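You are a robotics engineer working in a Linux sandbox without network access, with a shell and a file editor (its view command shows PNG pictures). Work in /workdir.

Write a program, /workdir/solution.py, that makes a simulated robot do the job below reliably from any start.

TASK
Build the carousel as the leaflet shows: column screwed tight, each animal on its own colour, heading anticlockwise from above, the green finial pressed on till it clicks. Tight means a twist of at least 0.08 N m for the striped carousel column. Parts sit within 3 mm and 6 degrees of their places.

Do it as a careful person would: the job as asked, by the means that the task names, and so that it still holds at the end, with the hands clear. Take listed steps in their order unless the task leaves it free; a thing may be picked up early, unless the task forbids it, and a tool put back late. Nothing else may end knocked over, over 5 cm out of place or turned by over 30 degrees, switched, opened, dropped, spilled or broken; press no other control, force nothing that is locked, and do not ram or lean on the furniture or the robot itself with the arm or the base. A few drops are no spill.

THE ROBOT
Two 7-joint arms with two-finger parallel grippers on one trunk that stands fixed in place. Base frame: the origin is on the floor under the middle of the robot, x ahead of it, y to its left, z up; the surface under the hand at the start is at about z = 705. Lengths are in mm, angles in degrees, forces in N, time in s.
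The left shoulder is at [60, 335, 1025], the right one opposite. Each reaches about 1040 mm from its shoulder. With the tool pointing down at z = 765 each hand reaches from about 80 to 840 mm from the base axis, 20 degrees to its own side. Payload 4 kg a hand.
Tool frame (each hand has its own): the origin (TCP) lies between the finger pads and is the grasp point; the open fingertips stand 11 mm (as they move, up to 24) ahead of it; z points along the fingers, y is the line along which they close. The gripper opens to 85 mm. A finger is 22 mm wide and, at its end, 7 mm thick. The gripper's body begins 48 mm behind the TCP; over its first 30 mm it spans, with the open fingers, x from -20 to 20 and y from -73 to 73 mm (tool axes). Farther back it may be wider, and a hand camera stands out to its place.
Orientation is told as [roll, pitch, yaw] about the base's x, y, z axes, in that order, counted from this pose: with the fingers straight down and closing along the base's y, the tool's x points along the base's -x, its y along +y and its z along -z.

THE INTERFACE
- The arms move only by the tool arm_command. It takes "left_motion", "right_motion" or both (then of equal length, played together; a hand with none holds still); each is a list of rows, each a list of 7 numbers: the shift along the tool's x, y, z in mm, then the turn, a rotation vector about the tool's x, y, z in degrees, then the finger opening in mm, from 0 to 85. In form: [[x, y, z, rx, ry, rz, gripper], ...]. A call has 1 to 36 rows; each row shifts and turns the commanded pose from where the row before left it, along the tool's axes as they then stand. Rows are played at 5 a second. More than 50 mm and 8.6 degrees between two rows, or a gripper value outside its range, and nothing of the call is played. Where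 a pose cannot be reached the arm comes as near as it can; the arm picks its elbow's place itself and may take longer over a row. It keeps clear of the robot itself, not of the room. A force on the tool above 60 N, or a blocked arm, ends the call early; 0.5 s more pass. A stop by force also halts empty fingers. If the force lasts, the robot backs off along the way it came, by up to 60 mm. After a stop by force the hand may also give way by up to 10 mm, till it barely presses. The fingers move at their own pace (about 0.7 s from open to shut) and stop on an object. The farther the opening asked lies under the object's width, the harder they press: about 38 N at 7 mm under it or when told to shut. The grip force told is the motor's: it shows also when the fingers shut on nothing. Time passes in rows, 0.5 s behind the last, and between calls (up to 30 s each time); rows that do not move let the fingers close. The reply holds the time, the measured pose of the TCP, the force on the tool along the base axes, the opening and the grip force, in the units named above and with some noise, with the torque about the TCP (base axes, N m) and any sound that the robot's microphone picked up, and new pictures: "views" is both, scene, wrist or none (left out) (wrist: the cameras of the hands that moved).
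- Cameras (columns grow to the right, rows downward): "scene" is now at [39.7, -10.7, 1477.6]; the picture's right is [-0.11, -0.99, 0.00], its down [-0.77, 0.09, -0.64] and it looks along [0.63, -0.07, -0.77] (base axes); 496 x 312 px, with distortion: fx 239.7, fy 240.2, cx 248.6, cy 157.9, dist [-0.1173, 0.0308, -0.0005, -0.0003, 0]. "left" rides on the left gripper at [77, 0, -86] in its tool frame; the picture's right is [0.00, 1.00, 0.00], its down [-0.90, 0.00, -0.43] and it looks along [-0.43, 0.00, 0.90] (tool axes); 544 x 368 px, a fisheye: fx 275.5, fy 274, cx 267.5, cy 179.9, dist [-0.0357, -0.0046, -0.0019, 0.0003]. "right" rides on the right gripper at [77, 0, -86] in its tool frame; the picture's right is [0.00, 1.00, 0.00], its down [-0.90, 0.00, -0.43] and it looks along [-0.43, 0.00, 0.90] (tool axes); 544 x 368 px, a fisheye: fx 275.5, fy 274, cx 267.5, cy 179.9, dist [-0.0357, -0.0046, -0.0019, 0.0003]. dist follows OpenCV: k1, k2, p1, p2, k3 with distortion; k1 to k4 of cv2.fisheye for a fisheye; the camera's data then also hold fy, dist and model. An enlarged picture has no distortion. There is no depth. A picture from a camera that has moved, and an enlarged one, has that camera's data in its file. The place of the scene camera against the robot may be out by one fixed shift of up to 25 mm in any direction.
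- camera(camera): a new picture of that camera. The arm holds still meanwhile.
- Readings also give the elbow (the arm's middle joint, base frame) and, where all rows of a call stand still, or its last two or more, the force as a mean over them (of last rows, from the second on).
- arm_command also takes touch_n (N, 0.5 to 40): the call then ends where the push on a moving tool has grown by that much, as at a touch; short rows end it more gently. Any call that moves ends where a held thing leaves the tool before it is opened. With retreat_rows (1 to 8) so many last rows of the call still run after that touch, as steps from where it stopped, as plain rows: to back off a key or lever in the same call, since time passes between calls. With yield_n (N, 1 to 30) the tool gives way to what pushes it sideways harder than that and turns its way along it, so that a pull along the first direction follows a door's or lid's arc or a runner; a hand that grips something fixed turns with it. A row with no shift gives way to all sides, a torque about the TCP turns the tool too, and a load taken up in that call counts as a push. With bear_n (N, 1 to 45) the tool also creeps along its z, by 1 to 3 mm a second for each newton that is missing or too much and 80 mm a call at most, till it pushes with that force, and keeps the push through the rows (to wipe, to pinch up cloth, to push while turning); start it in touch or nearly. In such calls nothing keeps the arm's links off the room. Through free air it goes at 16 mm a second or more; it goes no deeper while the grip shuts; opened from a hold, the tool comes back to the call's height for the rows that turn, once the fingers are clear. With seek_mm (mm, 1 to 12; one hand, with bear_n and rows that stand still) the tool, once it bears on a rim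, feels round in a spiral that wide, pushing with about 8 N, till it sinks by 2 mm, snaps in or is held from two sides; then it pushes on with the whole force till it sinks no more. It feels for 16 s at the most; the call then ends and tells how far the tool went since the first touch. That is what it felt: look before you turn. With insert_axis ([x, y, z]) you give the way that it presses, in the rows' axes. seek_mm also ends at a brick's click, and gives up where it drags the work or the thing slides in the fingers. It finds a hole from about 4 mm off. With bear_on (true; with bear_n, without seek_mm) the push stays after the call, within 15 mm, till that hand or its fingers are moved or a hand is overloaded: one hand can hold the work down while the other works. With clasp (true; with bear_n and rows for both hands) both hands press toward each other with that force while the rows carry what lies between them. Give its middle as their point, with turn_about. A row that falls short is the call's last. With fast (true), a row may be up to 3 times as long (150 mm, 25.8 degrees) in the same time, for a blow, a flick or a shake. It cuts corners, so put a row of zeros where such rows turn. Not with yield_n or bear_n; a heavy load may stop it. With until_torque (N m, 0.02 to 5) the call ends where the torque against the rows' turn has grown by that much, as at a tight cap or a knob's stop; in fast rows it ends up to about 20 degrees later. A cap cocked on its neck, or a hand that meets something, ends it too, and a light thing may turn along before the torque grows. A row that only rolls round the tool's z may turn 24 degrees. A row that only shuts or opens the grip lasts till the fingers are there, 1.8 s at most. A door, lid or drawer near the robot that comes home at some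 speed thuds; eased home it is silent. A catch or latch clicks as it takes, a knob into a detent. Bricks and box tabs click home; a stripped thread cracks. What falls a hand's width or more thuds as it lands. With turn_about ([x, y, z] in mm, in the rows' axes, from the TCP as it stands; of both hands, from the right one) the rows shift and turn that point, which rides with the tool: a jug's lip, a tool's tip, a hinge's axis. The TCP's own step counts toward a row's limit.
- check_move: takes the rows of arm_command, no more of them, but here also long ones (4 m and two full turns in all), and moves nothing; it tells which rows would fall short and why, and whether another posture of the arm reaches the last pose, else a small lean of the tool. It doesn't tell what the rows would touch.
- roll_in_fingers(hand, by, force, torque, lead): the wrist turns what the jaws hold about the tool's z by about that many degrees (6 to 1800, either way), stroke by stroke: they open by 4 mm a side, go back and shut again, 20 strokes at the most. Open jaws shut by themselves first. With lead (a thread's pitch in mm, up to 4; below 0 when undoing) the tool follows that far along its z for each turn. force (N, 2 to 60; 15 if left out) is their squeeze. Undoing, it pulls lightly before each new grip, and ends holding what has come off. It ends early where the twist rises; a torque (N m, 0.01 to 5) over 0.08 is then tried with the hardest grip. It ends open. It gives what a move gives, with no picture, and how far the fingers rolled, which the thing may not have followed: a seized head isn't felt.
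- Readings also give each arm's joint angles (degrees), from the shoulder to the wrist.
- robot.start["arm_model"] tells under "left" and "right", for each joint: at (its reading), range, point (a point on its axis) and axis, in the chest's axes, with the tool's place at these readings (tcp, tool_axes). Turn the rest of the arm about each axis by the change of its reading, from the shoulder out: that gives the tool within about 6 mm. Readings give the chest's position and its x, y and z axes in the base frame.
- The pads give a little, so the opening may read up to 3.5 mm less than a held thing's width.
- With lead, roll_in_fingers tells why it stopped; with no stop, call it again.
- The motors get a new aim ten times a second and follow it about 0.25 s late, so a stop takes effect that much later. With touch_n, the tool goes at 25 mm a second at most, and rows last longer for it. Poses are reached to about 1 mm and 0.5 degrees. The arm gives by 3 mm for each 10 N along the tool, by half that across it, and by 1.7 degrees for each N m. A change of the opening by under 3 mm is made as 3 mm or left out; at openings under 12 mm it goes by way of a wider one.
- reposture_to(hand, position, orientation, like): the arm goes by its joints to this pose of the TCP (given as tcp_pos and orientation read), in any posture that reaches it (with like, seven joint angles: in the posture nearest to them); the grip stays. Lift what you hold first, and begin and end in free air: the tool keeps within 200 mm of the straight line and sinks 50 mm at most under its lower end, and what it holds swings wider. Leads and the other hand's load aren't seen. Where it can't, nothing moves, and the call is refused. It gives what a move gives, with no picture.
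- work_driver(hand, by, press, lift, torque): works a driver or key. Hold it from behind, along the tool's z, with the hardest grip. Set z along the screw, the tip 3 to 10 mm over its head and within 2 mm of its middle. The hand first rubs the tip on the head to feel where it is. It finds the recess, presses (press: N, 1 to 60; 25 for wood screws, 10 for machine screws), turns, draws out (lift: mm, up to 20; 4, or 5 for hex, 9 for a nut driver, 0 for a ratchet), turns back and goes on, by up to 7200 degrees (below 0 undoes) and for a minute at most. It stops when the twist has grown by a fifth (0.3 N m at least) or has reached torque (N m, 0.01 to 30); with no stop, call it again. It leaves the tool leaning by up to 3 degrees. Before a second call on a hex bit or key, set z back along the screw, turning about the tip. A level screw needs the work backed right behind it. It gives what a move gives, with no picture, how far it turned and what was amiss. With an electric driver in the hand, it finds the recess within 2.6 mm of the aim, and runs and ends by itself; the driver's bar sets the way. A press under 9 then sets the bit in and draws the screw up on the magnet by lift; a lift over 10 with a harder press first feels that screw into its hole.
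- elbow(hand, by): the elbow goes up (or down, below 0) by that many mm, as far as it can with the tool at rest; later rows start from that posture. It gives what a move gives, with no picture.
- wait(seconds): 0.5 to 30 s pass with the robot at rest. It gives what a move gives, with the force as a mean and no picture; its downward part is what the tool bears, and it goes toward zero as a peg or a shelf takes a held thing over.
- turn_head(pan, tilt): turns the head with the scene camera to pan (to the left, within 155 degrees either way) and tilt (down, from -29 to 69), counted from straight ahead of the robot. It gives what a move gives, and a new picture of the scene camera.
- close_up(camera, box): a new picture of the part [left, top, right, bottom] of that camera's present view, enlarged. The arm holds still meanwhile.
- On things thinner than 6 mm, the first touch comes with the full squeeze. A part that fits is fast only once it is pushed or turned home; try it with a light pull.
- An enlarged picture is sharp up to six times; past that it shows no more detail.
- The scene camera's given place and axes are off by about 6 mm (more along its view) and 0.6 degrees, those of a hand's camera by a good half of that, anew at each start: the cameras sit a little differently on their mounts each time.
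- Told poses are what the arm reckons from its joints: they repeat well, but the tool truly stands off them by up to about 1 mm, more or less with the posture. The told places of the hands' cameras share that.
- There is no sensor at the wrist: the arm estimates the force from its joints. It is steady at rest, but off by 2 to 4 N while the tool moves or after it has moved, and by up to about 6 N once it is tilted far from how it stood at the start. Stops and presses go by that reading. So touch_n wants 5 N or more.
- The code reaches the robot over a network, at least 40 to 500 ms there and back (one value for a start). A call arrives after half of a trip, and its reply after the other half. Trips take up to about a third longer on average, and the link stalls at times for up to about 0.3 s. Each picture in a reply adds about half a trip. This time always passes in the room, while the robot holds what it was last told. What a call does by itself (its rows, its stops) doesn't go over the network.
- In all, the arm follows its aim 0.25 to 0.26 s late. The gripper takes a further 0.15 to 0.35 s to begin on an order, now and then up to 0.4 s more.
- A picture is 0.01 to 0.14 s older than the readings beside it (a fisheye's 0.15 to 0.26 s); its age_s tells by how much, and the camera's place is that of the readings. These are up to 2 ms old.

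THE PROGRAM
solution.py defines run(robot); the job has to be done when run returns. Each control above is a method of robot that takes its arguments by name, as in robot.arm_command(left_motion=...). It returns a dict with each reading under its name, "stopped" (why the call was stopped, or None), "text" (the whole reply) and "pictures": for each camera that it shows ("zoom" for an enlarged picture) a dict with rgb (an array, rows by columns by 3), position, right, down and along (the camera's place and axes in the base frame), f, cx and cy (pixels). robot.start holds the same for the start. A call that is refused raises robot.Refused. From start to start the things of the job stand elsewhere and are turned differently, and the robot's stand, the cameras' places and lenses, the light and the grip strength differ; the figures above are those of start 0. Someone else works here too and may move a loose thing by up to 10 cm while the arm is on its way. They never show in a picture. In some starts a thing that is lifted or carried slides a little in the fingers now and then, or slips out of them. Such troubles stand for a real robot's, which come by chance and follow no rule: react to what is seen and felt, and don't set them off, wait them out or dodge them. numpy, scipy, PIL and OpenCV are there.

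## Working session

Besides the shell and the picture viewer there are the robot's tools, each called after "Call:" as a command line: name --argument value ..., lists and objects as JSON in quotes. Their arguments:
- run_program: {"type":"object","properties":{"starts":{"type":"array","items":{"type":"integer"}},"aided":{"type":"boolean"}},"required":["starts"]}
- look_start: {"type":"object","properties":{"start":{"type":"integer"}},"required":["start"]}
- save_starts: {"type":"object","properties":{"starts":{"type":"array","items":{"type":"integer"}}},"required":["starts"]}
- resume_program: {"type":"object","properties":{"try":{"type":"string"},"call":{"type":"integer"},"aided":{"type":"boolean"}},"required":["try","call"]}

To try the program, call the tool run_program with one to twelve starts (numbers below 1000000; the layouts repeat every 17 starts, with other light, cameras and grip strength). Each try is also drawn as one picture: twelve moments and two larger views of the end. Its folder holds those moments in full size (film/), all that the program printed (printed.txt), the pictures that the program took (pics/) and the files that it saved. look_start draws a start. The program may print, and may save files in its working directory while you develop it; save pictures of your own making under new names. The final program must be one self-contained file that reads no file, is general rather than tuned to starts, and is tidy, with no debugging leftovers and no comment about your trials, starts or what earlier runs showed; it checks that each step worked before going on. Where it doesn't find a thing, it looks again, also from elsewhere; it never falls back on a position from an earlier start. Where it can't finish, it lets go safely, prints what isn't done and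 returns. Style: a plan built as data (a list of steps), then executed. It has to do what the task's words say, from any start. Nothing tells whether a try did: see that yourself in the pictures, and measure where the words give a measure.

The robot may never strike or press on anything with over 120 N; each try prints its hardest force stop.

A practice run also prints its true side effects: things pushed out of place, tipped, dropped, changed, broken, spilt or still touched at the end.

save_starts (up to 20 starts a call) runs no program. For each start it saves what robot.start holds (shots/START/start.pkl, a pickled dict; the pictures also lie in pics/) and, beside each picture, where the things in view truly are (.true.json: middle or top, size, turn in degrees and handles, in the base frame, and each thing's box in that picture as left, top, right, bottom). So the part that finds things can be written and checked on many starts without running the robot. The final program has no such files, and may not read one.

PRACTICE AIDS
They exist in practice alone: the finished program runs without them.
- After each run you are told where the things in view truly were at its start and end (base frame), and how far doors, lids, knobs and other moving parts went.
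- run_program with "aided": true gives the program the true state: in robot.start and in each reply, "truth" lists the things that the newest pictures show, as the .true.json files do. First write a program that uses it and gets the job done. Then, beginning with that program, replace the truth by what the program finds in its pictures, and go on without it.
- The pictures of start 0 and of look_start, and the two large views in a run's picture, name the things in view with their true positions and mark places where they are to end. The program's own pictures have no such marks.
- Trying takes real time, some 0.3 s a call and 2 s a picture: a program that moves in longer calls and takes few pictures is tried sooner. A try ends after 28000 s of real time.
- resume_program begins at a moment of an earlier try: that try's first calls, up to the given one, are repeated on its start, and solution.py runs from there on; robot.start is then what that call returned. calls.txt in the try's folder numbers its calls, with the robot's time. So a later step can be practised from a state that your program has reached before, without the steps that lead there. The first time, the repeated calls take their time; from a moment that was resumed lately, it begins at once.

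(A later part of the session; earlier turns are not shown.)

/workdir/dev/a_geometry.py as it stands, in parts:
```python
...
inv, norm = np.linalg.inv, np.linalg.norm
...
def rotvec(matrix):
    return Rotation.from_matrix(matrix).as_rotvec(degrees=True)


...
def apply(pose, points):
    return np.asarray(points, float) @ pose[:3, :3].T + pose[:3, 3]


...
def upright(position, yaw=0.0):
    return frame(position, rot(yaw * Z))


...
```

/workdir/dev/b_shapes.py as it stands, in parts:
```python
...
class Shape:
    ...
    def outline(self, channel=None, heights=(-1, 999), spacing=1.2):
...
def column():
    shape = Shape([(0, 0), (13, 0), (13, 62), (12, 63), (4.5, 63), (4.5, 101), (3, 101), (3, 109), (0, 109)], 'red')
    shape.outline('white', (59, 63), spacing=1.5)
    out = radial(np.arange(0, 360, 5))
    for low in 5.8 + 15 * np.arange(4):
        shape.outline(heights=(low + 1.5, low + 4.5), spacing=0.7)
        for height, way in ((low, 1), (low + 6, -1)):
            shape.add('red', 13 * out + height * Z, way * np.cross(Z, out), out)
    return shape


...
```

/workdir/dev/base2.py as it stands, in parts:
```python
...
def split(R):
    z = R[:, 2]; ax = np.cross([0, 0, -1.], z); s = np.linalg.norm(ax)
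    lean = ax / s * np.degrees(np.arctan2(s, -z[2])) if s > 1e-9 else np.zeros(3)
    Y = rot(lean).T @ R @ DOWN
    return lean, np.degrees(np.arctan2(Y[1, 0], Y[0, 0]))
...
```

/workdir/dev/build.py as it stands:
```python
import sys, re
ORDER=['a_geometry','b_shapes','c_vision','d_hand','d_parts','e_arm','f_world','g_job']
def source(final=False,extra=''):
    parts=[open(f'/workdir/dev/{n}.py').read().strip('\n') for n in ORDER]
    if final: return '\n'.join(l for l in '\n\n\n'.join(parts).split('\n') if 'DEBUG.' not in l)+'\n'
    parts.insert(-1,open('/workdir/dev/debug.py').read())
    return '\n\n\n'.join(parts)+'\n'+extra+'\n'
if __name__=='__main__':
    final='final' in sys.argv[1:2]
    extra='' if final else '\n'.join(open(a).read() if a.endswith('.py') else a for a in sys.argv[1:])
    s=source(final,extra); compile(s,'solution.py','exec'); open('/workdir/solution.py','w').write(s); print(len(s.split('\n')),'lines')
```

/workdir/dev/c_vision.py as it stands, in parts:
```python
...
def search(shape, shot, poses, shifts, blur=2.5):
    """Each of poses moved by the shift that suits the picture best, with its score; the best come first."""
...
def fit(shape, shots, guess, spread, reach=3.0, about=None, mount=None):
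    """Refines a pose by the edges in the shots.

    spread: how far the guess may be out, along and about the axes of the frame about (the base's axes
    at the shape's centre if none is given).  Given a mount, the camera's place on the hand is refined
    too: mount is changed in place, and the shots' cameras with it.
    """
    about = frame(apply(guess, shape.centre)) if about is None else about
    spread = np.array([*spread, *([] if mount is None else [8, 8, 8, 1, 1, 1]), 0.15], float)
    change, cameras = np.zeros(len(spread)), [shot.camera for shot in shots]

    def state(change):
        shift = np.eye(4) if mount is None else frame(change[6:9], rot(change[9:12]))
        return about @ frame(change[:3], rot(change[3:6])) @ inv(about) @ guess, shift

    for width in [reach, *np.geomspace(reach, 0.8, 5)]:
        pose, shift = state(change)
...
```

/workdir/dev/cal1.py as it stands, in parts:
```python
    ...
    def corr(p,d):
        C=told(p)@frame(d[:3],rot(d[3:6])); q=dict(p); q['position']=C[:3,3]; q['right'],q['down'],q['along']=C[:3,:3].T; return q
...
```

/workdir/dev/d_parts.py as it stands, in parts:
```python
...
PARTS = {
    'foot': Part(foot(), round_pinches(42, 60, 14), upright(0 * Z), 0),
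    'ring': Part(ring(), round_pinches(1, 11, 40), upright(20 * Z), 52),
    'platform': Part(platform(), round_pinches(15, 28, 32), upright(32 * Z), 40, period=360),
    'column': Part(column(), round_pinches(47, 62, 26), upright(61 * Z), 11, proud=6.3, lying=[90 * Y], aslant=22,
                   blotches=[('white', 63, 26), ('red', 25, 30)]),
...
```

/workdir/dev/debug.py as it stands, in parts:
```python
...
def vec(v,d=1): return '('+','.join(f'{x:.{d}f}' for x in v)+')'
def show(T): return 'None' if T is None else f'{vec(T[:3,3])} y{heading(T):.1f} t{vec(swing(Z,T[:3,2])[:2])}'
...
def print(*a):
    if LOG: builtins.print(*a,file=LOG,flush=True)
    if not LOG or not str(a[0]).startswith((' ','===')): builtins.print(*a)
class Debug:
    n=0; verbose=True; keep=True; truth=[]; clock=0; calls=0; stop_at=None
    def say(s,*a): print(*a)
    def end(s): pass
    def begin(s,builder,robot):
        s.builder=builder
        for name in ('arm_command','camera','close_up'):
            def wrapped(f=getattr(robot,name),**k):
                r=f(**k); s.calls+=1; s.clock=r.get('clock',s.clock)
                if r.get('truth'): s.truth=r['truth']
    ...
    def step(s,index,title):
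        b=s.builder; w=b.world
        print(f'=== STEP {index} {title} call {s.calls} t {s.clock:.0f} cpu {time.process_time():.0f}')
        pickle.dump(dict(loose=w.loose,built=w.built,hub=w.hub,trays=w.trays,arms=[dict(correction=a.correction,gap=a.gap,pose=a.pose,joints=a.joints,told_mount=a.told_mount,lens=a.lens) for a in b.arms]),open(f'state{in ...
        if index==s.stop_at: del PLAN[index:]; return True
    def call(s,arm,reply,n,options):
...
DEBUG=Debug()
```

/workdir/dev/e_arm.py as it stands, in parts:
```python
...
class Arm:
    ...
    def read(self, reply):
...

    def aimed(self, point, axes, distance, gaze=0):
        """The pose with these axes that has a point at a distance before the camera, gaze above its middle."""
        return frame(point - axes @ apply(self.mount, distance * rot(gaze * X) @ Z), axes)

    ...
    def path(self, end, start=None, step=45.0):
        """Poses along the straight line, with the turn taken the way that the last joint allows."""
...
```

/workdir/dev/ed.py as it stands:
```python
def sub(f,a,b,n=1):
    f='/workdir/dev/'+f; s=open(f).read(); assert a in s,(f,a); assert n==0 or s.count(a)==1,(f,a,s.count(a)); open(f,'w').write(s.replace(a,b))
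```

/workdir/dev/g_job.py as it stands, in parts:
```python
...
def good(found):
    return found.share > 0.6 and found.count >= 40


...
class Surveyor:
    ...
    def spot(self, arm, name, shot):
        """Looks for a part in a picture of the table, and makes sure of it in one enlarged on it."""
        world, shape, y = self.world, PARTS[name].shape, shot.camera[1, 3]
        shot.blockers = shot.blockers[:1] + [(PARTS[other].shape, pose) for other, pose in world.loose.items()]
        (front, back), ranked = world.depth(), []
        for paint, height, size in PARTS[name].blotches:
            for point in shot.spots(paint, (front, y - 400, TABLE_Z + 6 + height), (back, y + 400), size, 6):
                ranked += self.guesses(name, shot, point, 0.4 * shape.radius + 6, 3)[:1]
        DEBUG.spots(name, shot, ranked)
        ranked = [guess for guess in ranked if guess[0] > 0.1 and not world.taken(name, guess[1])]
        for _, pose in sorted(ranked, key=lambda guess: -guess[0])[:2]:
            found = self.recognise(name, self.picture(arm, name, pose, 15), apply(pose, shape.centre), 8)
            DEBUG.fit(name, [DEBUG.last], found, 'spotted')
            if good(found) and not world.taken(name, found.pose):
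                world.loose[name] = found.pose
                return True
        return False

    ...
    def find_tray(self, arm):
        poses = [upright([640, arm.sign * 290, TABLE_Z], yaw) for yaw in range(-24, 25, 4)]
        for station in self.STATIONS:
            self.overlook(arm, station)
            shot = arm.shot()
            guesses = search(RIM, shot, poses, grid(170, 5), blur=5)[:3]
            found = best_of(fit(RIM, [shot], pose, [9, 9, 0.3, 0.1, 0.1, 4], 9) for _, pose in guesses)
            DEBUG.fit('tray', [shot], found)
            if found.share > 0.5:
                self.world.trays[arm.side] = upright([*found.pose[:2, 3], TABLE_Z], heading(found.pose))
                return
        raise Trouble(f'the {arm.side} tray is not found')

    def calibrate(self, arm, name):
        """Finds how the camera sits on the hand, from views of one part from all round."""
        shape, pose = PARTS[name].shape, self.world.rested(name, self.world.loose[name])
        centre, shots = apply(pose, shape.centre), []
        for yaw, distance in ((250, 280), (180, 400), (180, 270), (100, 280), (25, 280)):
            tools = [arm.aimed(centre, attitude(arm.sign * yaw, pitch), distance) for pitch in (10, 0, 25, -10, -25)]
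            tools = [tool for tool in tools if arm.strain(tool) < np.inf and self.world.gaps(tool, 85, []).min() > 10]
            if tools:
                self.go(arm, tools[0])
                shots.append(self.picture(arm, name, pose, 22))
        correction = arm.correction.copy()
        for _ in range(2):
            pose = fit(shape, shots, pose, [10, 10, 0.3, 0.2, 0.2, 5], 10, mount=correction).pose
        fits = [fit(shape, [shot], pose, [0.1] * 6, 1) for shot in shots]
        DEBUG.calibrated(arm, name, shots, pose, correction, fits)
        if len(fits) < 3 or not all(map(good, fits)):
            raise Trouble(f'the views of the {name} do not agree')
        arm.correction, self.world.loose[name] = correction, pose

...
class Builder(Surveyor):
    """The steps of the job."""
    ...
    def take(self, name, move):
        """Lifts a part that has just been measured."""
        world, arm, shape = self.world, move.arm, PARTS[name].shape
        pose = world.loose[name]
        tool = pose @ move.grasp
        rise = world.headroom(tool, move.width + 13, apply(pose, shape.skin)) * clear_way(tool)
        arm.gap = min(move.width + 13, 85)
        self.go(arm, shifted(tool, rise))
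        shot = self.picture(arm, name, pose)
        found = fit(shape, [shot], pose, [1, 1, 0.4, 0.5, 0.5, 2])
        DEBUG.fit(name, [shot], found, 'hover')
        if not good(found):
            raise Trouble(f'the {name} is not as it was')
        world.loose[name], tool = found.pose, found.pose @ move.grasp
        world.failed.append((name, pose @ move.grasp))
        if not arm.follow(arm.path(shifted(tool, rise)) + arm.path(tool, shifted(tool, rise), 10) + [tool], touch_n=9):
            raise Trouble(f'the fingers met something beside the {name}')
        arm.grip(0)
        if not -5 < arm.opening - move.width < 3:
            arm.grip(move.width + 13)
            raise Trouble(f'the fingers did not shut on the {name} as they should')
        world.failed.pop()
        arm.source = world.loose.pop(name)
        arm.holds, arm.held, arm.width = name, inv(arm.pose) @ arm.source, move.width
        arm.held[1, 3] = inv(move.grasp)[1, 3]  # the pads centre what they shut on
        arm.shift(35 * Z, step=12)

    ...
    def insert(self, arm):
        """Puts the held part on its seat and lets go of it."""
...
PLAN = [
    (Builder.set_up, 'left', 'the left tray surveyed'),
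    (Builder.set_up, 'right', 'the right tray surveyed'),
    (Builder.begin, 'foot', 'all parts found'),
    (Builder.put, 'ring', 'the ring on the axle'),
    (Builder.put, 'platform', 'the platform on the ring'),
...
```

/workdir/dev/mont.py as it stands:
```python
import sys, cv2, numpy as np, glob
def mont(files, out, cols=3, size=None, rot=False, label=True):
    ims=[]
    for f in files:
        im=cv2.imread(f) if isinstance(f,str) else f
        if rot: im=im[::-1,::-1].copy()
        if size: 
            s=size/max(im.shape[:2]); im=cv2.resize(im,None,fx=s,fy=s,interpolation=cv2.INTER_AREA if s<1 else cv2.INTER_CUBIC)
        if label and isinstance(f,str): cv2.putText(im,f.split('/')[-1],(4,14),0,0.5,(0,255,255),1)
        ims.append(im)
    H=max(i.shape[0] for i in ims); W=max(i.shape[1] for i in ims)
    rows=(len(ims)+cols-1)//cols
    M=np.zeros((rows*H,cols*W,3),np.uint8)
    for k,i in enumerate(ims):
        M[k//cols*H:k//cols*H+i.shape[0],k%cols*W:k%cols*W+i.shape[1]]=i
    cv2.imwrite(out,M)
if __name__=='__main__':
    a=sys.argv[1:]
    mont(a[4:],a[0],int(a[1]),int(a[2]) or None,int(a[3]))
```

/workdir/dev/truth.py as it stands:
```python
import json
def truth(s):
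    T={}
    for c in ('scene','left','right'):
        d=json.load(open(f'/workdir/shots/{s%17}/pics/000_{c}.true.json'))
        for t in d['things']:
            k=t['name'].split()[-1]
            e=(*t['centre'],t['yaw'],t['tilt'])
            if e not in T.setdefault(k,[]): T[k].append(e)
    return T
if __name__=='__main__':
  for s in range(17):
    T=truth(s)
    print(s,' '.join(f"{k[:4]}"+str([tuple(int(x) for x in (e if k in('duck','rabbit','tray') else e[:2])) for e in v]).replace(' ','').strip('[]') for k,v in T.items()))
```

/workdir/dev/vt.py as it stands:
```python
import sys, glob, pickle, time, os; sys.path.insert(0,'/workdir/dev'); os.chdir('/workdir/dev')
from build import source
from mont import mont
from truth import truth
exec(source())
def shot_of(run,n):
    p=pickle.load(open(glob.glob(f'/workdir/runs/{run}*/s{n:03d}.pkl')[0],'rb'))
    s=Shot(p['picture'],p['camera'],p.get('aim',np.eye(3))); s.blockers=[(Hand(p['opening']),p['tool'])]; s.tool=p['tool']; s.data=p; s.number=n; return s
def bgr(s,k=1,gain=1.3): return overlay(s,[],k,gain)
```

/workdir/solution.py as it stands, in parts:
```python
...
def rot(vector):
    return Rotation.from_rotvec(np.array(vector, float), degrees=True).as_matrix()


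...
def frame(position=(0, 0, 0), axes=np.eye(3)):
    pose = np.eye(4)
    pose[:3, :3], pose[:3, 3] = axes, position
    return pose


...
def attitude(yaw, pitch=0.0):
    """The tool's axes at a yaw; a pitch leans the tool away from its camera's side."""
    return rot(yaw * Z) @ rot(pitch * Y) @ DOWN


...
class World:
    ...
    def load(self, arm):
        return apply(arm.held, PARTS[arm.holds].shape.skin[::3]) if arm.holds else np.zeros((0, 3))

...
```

```bash
cd /workdir/runs; ls | tail -5; grep -E "CAL|FIT" 015_start4/log.txt | cut -c1-210; grep -E "CAL" 015_start8/log.txt 01[34]*/log.txt | cut -c1-230
```

```text
013_start8
013_start9
014_start9
015_start4
015_start8
 FIT tray  [1] (736.5,147.5,704.6) y-5.3 t(0.0,0.1) 0.65 122  T d(0.5,3.5,-0.4) y-95 t0
 FIT platform spotted [3] (770.2,194.5,711.0) y-30.3 t(0.2,0.3) 0.9 563  T d(0.3,3.4,-0.0) y-75 t0
 CAL left [0.65 2.08 0.4 ] [ 0.32  0.2  -0.99] (770.1,191.7,711.8) y-29.3 t(-0.1,-0.0) [(0.99, 604), (0.94, 579), (0.95, 582), (0.94, 583)] T d(0.1,0.8,0.8) y-75 t0
 FIT tray  [8] (739.6,147.8,704.7) y-4.3 t(0.0,0.0) 0.55 104  T d(3.6,3.8,-0.3) y-95 t0
 FIT ring spotted [10] (810.9,41.7,711.0) y4.4 t(-0.3,-0.2) 0.91 192  T d(4.9,4.7,0.0) y-95 t0
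 FIT column spotted [11] (731.0,47.9,710.9) y0.3 t(0.1,-0.0) 0.82 237  T d(5.0,2.8,0.4) y-95 t0
 FIT dog spotted [12] (657.3,239.1,711.2) y-86.5 t(-0.2,-0.1) 0.94 163  T d(1.3,2.2,0.2) y-87 t0
 FIT fish spotted [13] (651.5,124.1,711.2) y-106.4 t(-0.0,-0.1) 0.72 136  T d(3.4,1.1,0.1) y-107 t0
 FIT finial spotted [14] (655.5,45.6,711.0) y-1.3 t(0.3,0.0) 0.93 165  T d(4.5,1.5,0.6) y-95 t0
 FIT foot spotted [16] (739.9,-151.7,704.9) y1.5 t(0.2,-0.1) 0.74 160  T d(8.9,2.1,-0.1) y-91 t0
 FIT tray  [17] (741.9,-441.3,704.7) y1.7 t(0.1,0.0) 0.58 111  T d(1.9,-1.3,-6.3) y-88 t0
 FIT canopy spotted [19] (773.0,-486.1,711.3) y-33.3 t(-0.2,-0.2) 0.92 348  T d(1.9,-2.0,0.3) y-78 t0
 CAL right [-1.93  2.13  2.54] [ 0.21 -0.02 -0.58] (771.1,-484.0,709.9) y-32.7 t(0.0,0.1) [(0.96, 372), (0.96, 370), (0.93, 358), (0.93, 352)] T d(0.1,0.0,-1.1) y-78 t0
 FIT tray  [24] (742.7,-437.2,704.7) y2.3 t(0.0,0.0) 0.52 99  T d(2.7,2.8,-6.3) y-88 t0
 FIT duck spotted [26] (653.5,-426.3,711.0) y87.3 t(-0.1,-0.2) 0.93 153  T d(2.5,0.9,-0.5) y87 t0
 FIT rabbit spotted [27] (659.4,-526.0,711.0) y-77.8 t(-0.1,0.0) 0.96 180  T d(3.5,1.9,0.4) y-78 t0
015_start8/log.txt: CAL left [-2.3  -2.02  6.39] [ 0.23  0.04 -0.26] (654.2,389.5,711.1) y-29.4 t(0.1,-0.1) [(0.97, 593), (0.94, 579), (0.95, 583), (0.96, 591), (0.96, 590)] T d(0.2,0.4,0.1) y-74 t0
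015_start8/log.txt: CAL right [0.83 0.88 1.37] [-0.1  -0.31  0.16] (684.7,-292.7,711.0) y32.8 t(0.2,0.0) [(0.98, 373), (0.96, 365), (0.95, 363), (0.92, 353), (0.93, 352)] T d(-0.3,1.2,0.0) y-103 t0
014_start9/log.txt: CAL left [-1.15  1.24 -0.46] [-0.53 -0.07 -0.28] [674.21 267.71 717.5 ] yaw -28.0 tilt [-0.01  0.  ] [(0.96, 591), (0.91, 558), (0.94, 579), (0.95, 582), (0.96, 590)] TRUTH d [ 0.2 -0.3  6.5] yaw -73.0 tilt 0
014_start9/log.txt: CAL right [0.83 2.82 0.71] [-0.24  0.12 -0.3 ] [ 665.07 -394.38  718.25] yaw -34.7 tilt [0.03 0.06] [(0.99, 379), (0.94, 356), (0.94, 361), (0.95, 362), (0.96, 367)] TRUTH d [0.1 0.6 7.2] yaw -80.0 tilt 0
```

```bash
cd /workdir/runs; grep -E "^   #" 015_start4/log.txt | cut -c1-150 | head -24; cd ../dev; python3 truth.py | cut -c1-330
```

```text
   #1 t6 r 26 (370.1,-520.2,978.7) y160 l0 F(-0,-0,1) M-0.06 o85.2 q62,18
   #2 t12 l 29 (566.1,290.7,1024.3) y180 l22 F(1,-0,0) M-0.05 o85.2 q46,-1
   #6 t19 l 11 (740.7,194.9,1014.1) y-180 l25 F(0,1,-0) M-0.29 o85.2 q54,-8
   #8 t22 l 9 (780.5,195.4,886.3) y-180 l10 F(0,1,-0) M-0.26 o85.2 q74,-8
   #10 t27 l 17 (765.5,224.3,894.0) y100 l25 F(-0,1,1) M-0.32 o85.2 q77,82
   #12 t31 l 16 (731.5,176.7,891.6) y25 l0 F(-0,0,-1) M-0.34 o85.2 q88,139
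   #14 t39 l 26 (565.9,292.2,1024.9) y-180 l22 F(2,1,-1) M-0.28 o85.2 q45,-0
   #24 t51 l 13 (370.5,519.8,979.1) y-160 l0 F(-1,-0,-0) M-0.18 o85.2 q63,21
   #25 t54 r 13 (565.9,-287.5,1025.7) y-180 l22 F(-0,0,1) M-0.18 o85.2 q46,-5
   #27 t58 r 7 (566.8,-289.5,1025.8) y-180 l22 F(-1,0,1) M-0.17 o85.2 q45,-5
   #30 t63 r 16 (762.5,-456.2,898.8) y110 l25 F(-2,-0,2) M0.07 o85.2 q67,-63
   #32 t68 r 16 (742.7,-485.3,1020.9) y-180 l25 F(-1,-0,1) M-0.21 o85.2 q57,20
   #34 t71 r 9 (784.1,-486.3,891.8) y-180 l10 F(0,1,1) M-0.05 o85.2 q77,15
   #36 t78 r 26 (733.0,-468.0,897.8) y-25 l0 F(-2,2,1) M-0.05 o85.2 q89,162
   #38 t85 r 26 (567.3,-290.5,1028.0) y180 l22 F(-1,0,2) M-0.25 o85.2 q46,-1
0 foot(647,-20) ring(711,147) plat(659,296) pole(563,-233),(613,-233),(663,-233),(713,-233) dog(541,329) duck(633,-539,725,119,0) fish(545,215) rabb(552,-424,733,-80,0) cano(668,-383) colu(631,146) fini(556,137) tray(638,-338,718,-90,0),(629,246,712,-89,0)
1 foot(659,-62) ring(724,111) plat(683,264) pole(560,-245),(610,-245),(660,-245),(710,-245) dog(567,304) duck(530,-305,731,-149,0) fish(564,190) rabb(533,-393,734,-14,3) cano(665,-395) colu(644,116) fini(569,112) tray(650,215,712,-93,0),(635,-350,718,-90,0)
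2 foot(541,-106) ring(652,69) plat(622,224) pole(490,-289),(540,-283),(589,-277),(639,-271) dog(509,273) duck(488,-379,731,92,0) fish(497,160) rabb(502,-479,733,-73,0) cano(612,-425) colu(573,79) fini(497,81) tray(577,-384,718,-83,0),(586,178,712,-97,0)
3 foot(671,55) ring(718,281) plat(654,426) pole(560,-145),(610,-145),(660,-145),(710,-145) dog(533,449) duck(547,-234,731,85,0) fish(547,336) rabb(536,-321,733,154,0) cano(661,-284) colu(638,274) fini(564,259) tray(635,-250,718,-90,0),(629,373,712,-85,0)
4 foot(731,-154) ring(806,37) plat(770,191) pole(662,-337),(712,-336),(762,-334),(812,-333) dog(656,236) duck(651,-426,731,87,0) fish(648,123) rabb(656,-528,733,-78,0) cano(771,-484) colu(726,45) fini(651,44) tray(740,-440,718,-88,0),(736,144,712,-95,0)
5 foot(638,-105) ring(723,110),(835,-320) plat(687,264) pole(561,-291),(611,-292),(661,-293),(711,-294) dog(573,309) duck(630,-327,731,-166,0) fish(565,196) rabb(585,-565,731,-157,11) cano(663,-443) colu(643,118) fini(568,117) tray(634,-398,718,-91,0)
6 foot(613,-22) ring(762,149) plat(707,297) pole(611,-207),(661,-211),(711,-215),(760,-219) dog(588,326) duck(591,-295,731,80,0) fish(595,213) rabb(585,-396,733,-85,0) cano(704,-365) colu(682,146) fini(608,135) tray(679,246,712,-88,0),(677,-318,718,-95,0)
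7 foot(707,-78) ring(806,92) plat(767,246) pole(639,-281),(689,-277),(738,-273),(788,-270) dog(652,288) duck(633,-371,731,89,0) fish(647,174) rabb(700,-578,727,119,0) cano(755,-423) colu(726,98) fini(651,95) tray(722,-380,718,-86,0)
8 foot(610,27) ring(693,236) plat(654,389) pole(560,-145),(610,-145),(660,-145),(710,-145) dog(539,432) duck(535,-355,731,41,0) fish(533,318) rabb(547,-445,715,148,90) cano(685,-294) colu(613,242) fini(538,239) tray(620,341,712,-94,0),(635,-250,718,-90,0)
9 foot(632,-57) ring(716,115) plat(674,268) pole(560,-245),(610,-245),(660,-245),(710,-245) dog(558,308) duck(547,-334,731,85,0) fish(555,194) rabb(549,-435,733,-80,0) cano(665,-395) colu(636,120) fini(560,116) tray(641,219,712,-93,0),(635,-350,718,-90,0)
10 foot(654,-120) ring(801,100) plat(749,250) pole(660,-295),(710,-295),(760,-295),(810,-295) dog(631,282) duck(647,-384,731,85,0) fish(635,168) rabb(718,-583,727,11,0) cano(765,-445) colu(721,99) fini(646,90) tray(735,-400,718,-90,0),(720,199,712,-89,0)
11 foot(697,-19) ring(753,158) plat(711,311) pole(614,-172),(664,-174),(714,-176),(764,-179) dog(595,351) duck(585,-274,731,72,0) fish(592,237) rabb(669,-490,727,43,0) cano(709,-282) colu(673,162) fini(598,158) tray(678,262,712,-93,0),(684,-280,718,-93,0)
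12 foot(598,-111) ring(695,58) plat(660,213) pole(560,-295),(610,-295),(660,-295),(710,-295) dog(546,258) duck(542,-335,731,-1,0) fish(538,144) rabb(535,-520,733,-105,0) cano(665,-445) colu(615,66) fini(540,65) tray(625,166,712,-96,0),(635,-400,718,-90,0)
13 foot(674,49) ring(770,215) plat(753,372) pole(605,-159),(655,-158),(705,-156),(755,-155) dog(646,431) duck(595,-249,731,87,0) fish(624,319) rabb(602,-377,733,100,0) cano(715,-306) colu(692,232) fini(617,241) tray(684,-262,718,-88,0),(713,330,712,-103,0)
14 foot(517,-122) ring(642,114),(785,-320) plat(591,264) pole(501,-290),(551,-291),(601,-293),(651,-294) dog(473,297) duck(515,-572,726,-73,9) fish(477,183) rabb(485,-480,733,-82,0) cano(602,-443) colu(562,114) fini(488,105) tray(573,-397,718,-92,0)
15 foot(643,-58) ring(765,169) plat(708,317) pole(613,-208),(663,-212),(713,-216),(762,-220) dog(589,345) duck(593,-296,731,81,0) fish(597,231) rabb(618,-541,727,-19,0) cano(706,-366) colu(685,165) fini(611,154) tray(680,-319,718,-94,0),(680,265,712,-87,0)
16 foot(521,33) ring(655,247) plat(627,402) pole(497,-134),(547,-134),(597,-134),(647,-134) dog(515,452) duck(484,-223,731,85,0) fish(502,339) rabb(485,-324,733,-80,0) cano(620,-246) colu(576,258) fini(501,260) tray(590,357,712,-98,0),(572,-239,718,-90,0)
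```

```bash
cd /workdir/dev; cat > t11.py <<'EOF'
exec(open('/workdir/dev/vt.py').read())
import re
src=open('c_vision.py').read()
def trial(run,cal,name,pose0,tests,prior):
    g=dict(globals()); exec(src.replace('[8, 8, 8, 1, 1, 1]',str(prior)),g)
    shots=[shot_of(run,n) for n in cal]; corr=np.eye(4); pose=pose0
    for _ in range(2): pose=g['fit'](PARTS[name].shape,shots,pose,[10,10,.3,.2,.2,5],10,mount=corr).pose
    out=[]
    for n,nm in tests:
        s=shot_of(run,n); told=s.data['tool']@s.data['mount']
        old=inv(inv(s.data['tool'])@shots0[run,cal[0]])@s.data['mount']
        s.camera=s.camera@inv(old)@corr
        t=[t for t in s.data['truth'] if t['name'].split()[-1]==nm][0]
        sh=PARTS[nm].shape
        p=upright([*t['centre'][:2],711 if nm!='foot' else 705],t['yaw'])
        f=fit(sh,[s],p,[4,4,.1,.1,.1,3],6); f=fit(sh,[s],f.pose,[4,4,.1,.1,.1,3],4)
        out.append(nm+vec((apply(f.pose,sh.centre)-t['centre'])[:2]))
    print(prior,corr[:3,3],rotvec(corr[:3,:3]),show(pose),*out)
shots0={}
for run,n in (('015_start4',4),('015_start4',20)):
    s=shot_of(run,n); shots0[run,n]=s.data['tool']@s.data['mount']
for prior in ([8,8,8,1,1,1],[3,3,5,.3,.3,.3],[1,1,1.5,.1,.1,.1],[.5,.5,.8,.05,.05,.05],[.25,.25,.4,.025,.025,.025]):
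    trial('015_start4',[4,5,6,7],'platform',upright((770,194,711),-30),[(10,'ring'),(11,'column'),(14,'finial'),(16,'foot')],prior)
    trial('015_start4',[20,21,22,23],'canopy',upright((773,-486,711),-33),[(26,'duck'),(27,'rabbit')],prior)
EOF
python3 t11.py
```

```text
[8, 8, 8, 1, 1, 1] [0.65 2.08 0.4 ] [ 0.32  0.2  -0.99] (770.1,191.7,711.8) y-29.3 t(-0.1,-0.0) ring(0.0,0.0) column(-0.0,-0.0) finial(0.0,0.0) foot(0.0,0.0)
[8, 8, 8, 1, 1, 1] [-1.93  2.13  2.54] [ 0.21 -0.02 -0.58] (771.1,-484.0,709.9) y-32.7 t(0.0,0.1) duck(0.1,1.1) rabbit(0.0,-0.1)
[3, 3, 5, 0.3, 0.3, 0.3] [0.58 2.06 0.43] [ 0.32  0.21 -0.63] (770.1,191.7,711.8) y-29.7 t(-0.1,-0.0) ring(0.0,0.0) column(-0.0,-0.0) finial(0.0,0.0) foot(0.0,0.0)
[3, 3, 5, 0.3, 0.3, 0.3] [-1.97  2.14  2.54] [ 0.21 -0.02 -0.32] (771.1,-484.0,709.9) y-33.0 t(0.1,0.1) duck(0.1,1.1) rabbit(0.0,-0.1)
[1, 1, 1.5, 0.1, 0.1, 0.1] [0.47 1.97 0.51] [ 0.3   0.23 -0.13] (770.1,191.7,711.7) y-30.2 t(-0.1,0.0) ring(0.0,0.0) column(-0.0,-0.0) finial(0.0,0.0) foot(0.0,0.0)
[1, 1, 1.5, 0.1, 0.1, 0.1] [-2.    2.12  2.55] [ 0.21 -0.02 -0.06] (771.2,-484.0,709.9) y-33.2 t(0.1,0.1) duck(0.1,1.1) rabbit(0.0,-0.1)
[0.5, 0.5, 0.8, 0.05, 0.05, 0.05] [0.51 1.66 0.69] [ 0.25  0.22 -0.03] (770.1,191.7,711.6) y-30.3 t(-0.0,0.0) ring(0.0,0.0) column(-0.0,-0.0) finial(0.0,0.0) foot(0.0,0.0)
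[0.5, 0.5, 0.8, 0.05, 0.05, 0.05] [-1.97  1.93  2.64] [ 0.18 -0.02 -0.02] (771.2,-484.0,709.8) y-33.3 t(0.1,0.0) duck(0.1,1.1) rabbit(0.0,-0.1)
[0.25, 0.25, 0.4, 0.025, 0.025, 0.025] [0.85 0.91 1.  ] [ 0.12  0.16 -0.01] (770.0,191.8,711.3) y-30.3 t(-0.0,-0.0) ring(0.0,0.0) column(-0.0,-0.0) finial(0.0,0.0) foot(0.0,0.0)
[0.25, 0.25, 0.4, 0.025, 0.025, 0.025] [-1.82  1.42  2.6 ] [ 0.09 -0.05 -0.01] (771.1,-484.0,709.7) y-33.3 t(0.1,0.0) duck(0.1,1.1) rabbit(0.0,-0.1)
```

```bash
cd /workdir/dev; sed -i "s|old=inv(inv(s.data\['tool'\])@shots0\[run,cal\[0\]\])@s.data\['mount'\]|old=inv(shots0[run,cal[0]])@s.data['mount']|; s|shots0\[run,n\]=s.data\['tool'\]@s.data\['mount'\]|shots0[run,n]=s.data['mount']|" t11.py; python3 t11.py | cut -c1-200
```

```text
[8, 8, 8, 1, 1, 1] [0.65 2.08 0.4 ] [ 0.32  0.2  -0.99] (770.1,191.7,711.8) y-29.3 t(-0.1,-0.0) ring(4.9,4.7) column(4.9,2.8) finial(4.5,1.5) foot(8.9,2.3)
[8, 8, 8, 1, 1, 1] [-1.93  2.13  2.54] [ 0.21 -0.02 -0.58] (771.1,-484.0,709.9) y-32.7 t(0.0,0.1) duck(2.5,0.9) rabbit(3.5,1.9)
[3, 3, 5, 0.3, 0.3, 0.3] [0.58 2.06 0.43] [ 0.32  0.21 -0.63] (770.1,191.7,711.8) y-29.7 t(-0.1,-0.0) ring(3.3,3.2) column(3.4,1.8) finial(3.0,1.0) foot(6.2,1.1)
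[3, 3, 5, 0.3, 0.3, 0.3] [-1.97  2.14  2.54] [ 0.21 -0.02 -0.32] (771.1,-484.0,709.9) y-33.0 t(0.1,0.1) duck(1.9,0.6) rabbit(2.4,1.5)
[1, 1, 1.5, 0.1, 0.1, 0.1] [0.47 1.97 0.51] [ 0.3   0.23 -0.13] (770.1,191.7,711.7) y-30.2 t(-0.1,0.0) ring(1.2,1.1) column(1.3,0.5) finial(0.8,0.3) foot(2.3,-0.5)
[1, 1, 1.5, 0.1, 0.1, 0.1] [-2.    2.12  2.55] [ 0.21 -0.02 -0.06] (771.2,-484.0,709.9) y-33.2 t(0.1,0.1) duck(1.3,0.2) rabbit(1.4,1.2)
[0.5, 0.5, 0.8, 0.05, 0.05, 0.05] [0.51 1.66 0.69] [ 0.25  0.22 -0.03] (770.1,191.7,711.6) y-30.3 t(-0.0,0.0) ring(0.5,1.0) column(0.8,0.4) finial(0.3,0.3) foot(1.4,-0.4)
[0.5, 0.5, 0.8, 0.05, 0.05, 0.05] [-1.97  1.93  2.64] [ 0.18 -0.02 -0.02] (771.2,-484.0,709.8) y-33.3 t(0.1,0.0) duck(1.1,0.2) rabbit(1.2,1.2)
[0.25, 0.25, 0.4, 0.025, 0.025, 0.025] [0.85 0.91 1.  ] [ 0.12  0.16 -0.01] (770.0,191.8,711.3) y-30.3 t(-0.0,-0.0) ring(-0.4,1.7) column(0.3,1.0) finial(-0.1,0.8) foot(0.6,0.7)
[0.25, 0.25, 0.4, 0.025, 0.025, 0.025] [-1.82  1.42  2.6 ] [ 0.09 -0.05 -0.01] (771.1,-484.0,709.7) y-33.3 t(0.1,0.0) duck(1.0,0.3) rabbit(1.0,1.3)
```

```bash
cd /workdir/dev; cat > e1.py <<'EOF'
from ed import sub
sub('c_vision.py',"[8, 8, 8, 1, 1, 1]","[1, 1, 1.5, 0.1, 0.1, 0.1]")
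sub('e_arm.py','''    def aimed(self, point, axes, distance, gaze=0):
        """The pose with these axes that has a point at a distance before the camera, gaze above its middle."""
        return frame(point - axes @ apply(self.mount, distance * rot(gaze * X) @ Z), axes)''',
'''    def aimed(self, point, axes, distance, above=0, aside=0):
        """The pose with these axes that has a point at a distance from the camera, at angles off its middle."""
        return frame(point - axes @ apply(self.mount, distance * rot([above, aside, 0]) @ Z), axes)''')
sub('g_job.py','''        for yaw, distance in ((250, 280), (180, 400), (180, 270), (100, 280), (25, 280)):
            tools = [arm.aimed(centre, attitude(arm.sign * yaw, pitch), distance) for pitch in (10, 0, 25, -10, -25)]
''','''        for yaw, *view in ((250, 280), (180, 300, 10, 28), (180, 300, 10, -28), (100, 280), (25, 280), (25, 420)):
            tools = [arm.aimed(centre, attitude(arm.sign * yaw, pitch), *view) for pitch in (10, 0, 25, -10, -25, 35)]
''')
sub('g_job.py',"if len(fits) < 3 or","if len(fits) < 4 or")
sub('g_job.py',"found.count >= 40","found.count >= 35")
sub('b_shapes.py',"shape.outline('white', (59, 63), spacing=1.5)","shape.outline('white', (59, 63), spacing=0.9)")
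sub('g_job.py',"if found.share > 0.5:\n                self.world.trays","if found.share > 0.38:\n                self.world.trays")
sub('g_job.py',"if guess[0] > 0.1 and","if guess[0] > 0.07 and")
sub('g_job.py',"        world.failed.pop()\n","        world.failed.pop()\n        for each in self.arms:\n            each.heard = ''\n")
EOF
python3 e1.py
cat > resume.py <<'EOF'
"""python3 resume.py RUN STEP ["extra"] -> solution.py that goes on from that step; prints the call to resume at"""
import sys, glob, pickle, base64, re, numpy as np
from build import source
run, step = sys.argv[1], int(sys.argv[2])
folder = glob.glob(f'/workdir/runs/{run}*')[0]
st = pickle.load(open(f'{folder}/state{step:02d}.pkl', 'rb'))
for a in st['arms']:
    a['lens'] = {k: v for k, v in a['lens'].items() if k != 'rgb'}
extra = f'''
import base64
_st = pickle.loads(base64.b64decode({base64.b64encode(pickle.dumps(st))!r}))
_init = Builder.__init__
def _resumed(self, robot):
    class Stub: pass
    stub = Stub(); stub.start = robot.arm_command(left_motion=[[0]*6+[_st['arms'][0]['gap']]], right_motion=[[0]*6+[_st['arms'][1]['gap']]], views='wrist')
    _init(self, stub)
    for arm, a in zip(self.arms, _st['arms']):
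        arm.robot, arm.correction, arm.gap, arm.told_mount = robot, a['correction'], a['gap'], a['told_mount']
    w = self.world; w.loose, w.built, w.hub, w.trays = _st['loose'], _st['built'], _st['hub'], _st['trays']
Builder.__init__ = _resumed
DEBUG.first = {step}; del PLAN[:{step}]
''' + '\n'.join(open(a).read() if a.endswith('.py') else a for a in sys.argv[3:])
line = [l for l in open(f'{folder}/log.txt') if l.startswith(f'=== STEP {step} ')][0]
call = int(re.search(r'call (\d+)', line)[1])
extra += f'\nDEBUG.calls = {call + 1}\n'
s = source(False, extra); compile(s, 'solution.py', 'exec'); open('/workdir/solution.py', 'w').write(s)
print(folder, 'call', call)
EOF
python3 - <<'EOF'
import sys; sys.path.insert(0,'/workdir/dev')
from ed import sub
sub('debug.py',"stop_at=None","stop_at=None; first=0")
sub('debug.py',"        b=s.builder; w=b.world\n        print(f'=== STEP","        b=s.builder; w=b.world; index+=s.first\n        print(f'=== STEP")
sub('debug.py',"if index==s.stop_at: del PLAN[index:]; return True","return index==s.stop_at")
EOF
tail -3 /workdir/runs/015_start8/calls.txt | cut -c1-150; grep STEP /workdir/runs/015_start8/log.txt; python3 build.py "ATTEMPTS=2"
```

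```text
58 108.7 s arm_command
59 108.9 s close_up
60 109.7 s close_up
=== STEP 0 the left tray surveyed call 0 t 0 cpu 1
=== STEP 1 the right tray surveyed call 27 t 42 cpu 9
=== STEP 2 all parts found call 53 t 91 cpu 17
=== STEP 3 the ring on the axle call 60 t 109 cpu 21
1619 lines
```

Call:
run_program --starts '[9]' --aided true

```text
start 9: the program ran to its end; ended at 508 s after 305 calls; force stops 0; side effects: carousel pole is still touched; carousel pole is still touched; picture: runs/016_start9/film.png
truly, at the start (base frame, mm): carousel foot middle [632.0, -57.0, 741.0], turned 178.0 degrees; wooden spacer ring middle [716.0, 115.0, 717.0], turned -93.0 degrees; carousel platform middle [674.0, 268.0, 725.0], turned -73.0 degrees; carousel pole middle [560.0, -245.0, 761.0], turned -90.0 degrees; carousel pole middle [610.0, -245.0, 761.0], turned -90.0 degrees; carousel pole middle [660.0, -245.0, 761.0], turned -90.0 degrees; carousel pole middle [710.0, -245.0, 761.0], turned -90.0 degrees; carousel dog middle [558.0, 308.0, 732.0], turned -85.0 degrees; carousel duck middle [547.0, -334.0, 731.0], turned 85.0 degrees; carousel fish middle [555.0, 194.0, 729.0], turned -105.0 degrees; carousel rabbit middle [549.0, -435.0, 733.0], turned -80.0 degrees; carousel canopy middle [665.0, -395.0, 730.0], turned -80.0 degrees; striped carousel column middle [636.0, 120.0, 765.0], turned -93.0 degrees; carousel finial middle [560.0, 116.0, 724.0], turned -93.0 degrees; wooden play tray middle [641.0, 219.0, 712.0], turned -93.0 degrees; wooden play tray middle [635.0, -350.0, 718.0], turned -90.0 degrees
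truly, at the end (base frame, mm): carousel foot middle [637.0, -45.0, 741.0], turned 163.0 degrees; wooden spacer ring middle [638.0, -45.0, 731.0], turned -89.0 degrees; carousel platform middle [638.0, -45.0, 751.0], turned -121.0 degrees; carousel pole middle [648.0, -97.0, 790.0], turned -47.0 degrees; carousel pole middle [687.0, -34.0, 790.0], turned -75.0 degrees; carousel pole middle [578.0, -62.0, 802.0], turned -99.0 degrees; carousel pole middle [586.0, -58.0, 790.0], turned -53.0 degrees; carousel dog middle [558.0, 308.0, 732.0], turned -85.0 degrees; carousel duck middle [547.0, -334.0, 731.0], turned 85.0 degrees; carousel fish middle [555.0, 194.0, 729.0], turned -105.0 degrees; carousel rabbit middle [549.0, -435.0, 733.0], turned -80.0 degrees; carousel canopy middle [665.0, -395.0, 730.0], turned -80.0 degrees; striped carousel column middle [637.0, -45.0, 820.0], turned -124.0 degrees; carousel finial middle [560.0, 116.0, 724.0], turned -93.0 degrees; left birch drawer middle [631.0, -56.0, 591.0], slid to 0.0 (shut 0.0, open 304.0); wooden play tray middle [635.0, -350.0, 718.0], turned -90.0 degrees
truly, parts that move: top grey drawer slides from 0 (shut) to 296 (open) mm: 0 at the start, 0 to 0 on the way, 0 at the end; left birch drawer slides from 0 (shut) to 304 (open) mm: 0 at the start, 0 to 0 on the way, 0 at the end; middle birch drawer slides from 0 (shut) to 304 (open) mm: 0 at the start, 0 to 0 on the way, 0 at the end
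twists [-0.08 -0.06 -0.03 -0.04  0.03 -0.07 -0.01  0.05 -0.09  0.09  0.06 -0.01  0.01 -0.16  0.04  0.01  0.01 -0.02 -0.06 -0.06]
the column screwed tight: the column does not get tight
twists [-0.11  0.11  0.25  0.72]
the pink pole in its hole: the pink pole does not sit right
the pink pole in its hole: the pink pole does not go on
Not done: the pink pole in its hole; the dog on its colour; the duck on its colour; the fish on its colour; the rabbit on its colour; the red pole set upright; the yellow pole set upright; the blue pole set upright; the pink pole set upright; the canopy on the poles; the finial on the spindle; the finial pressed home
```

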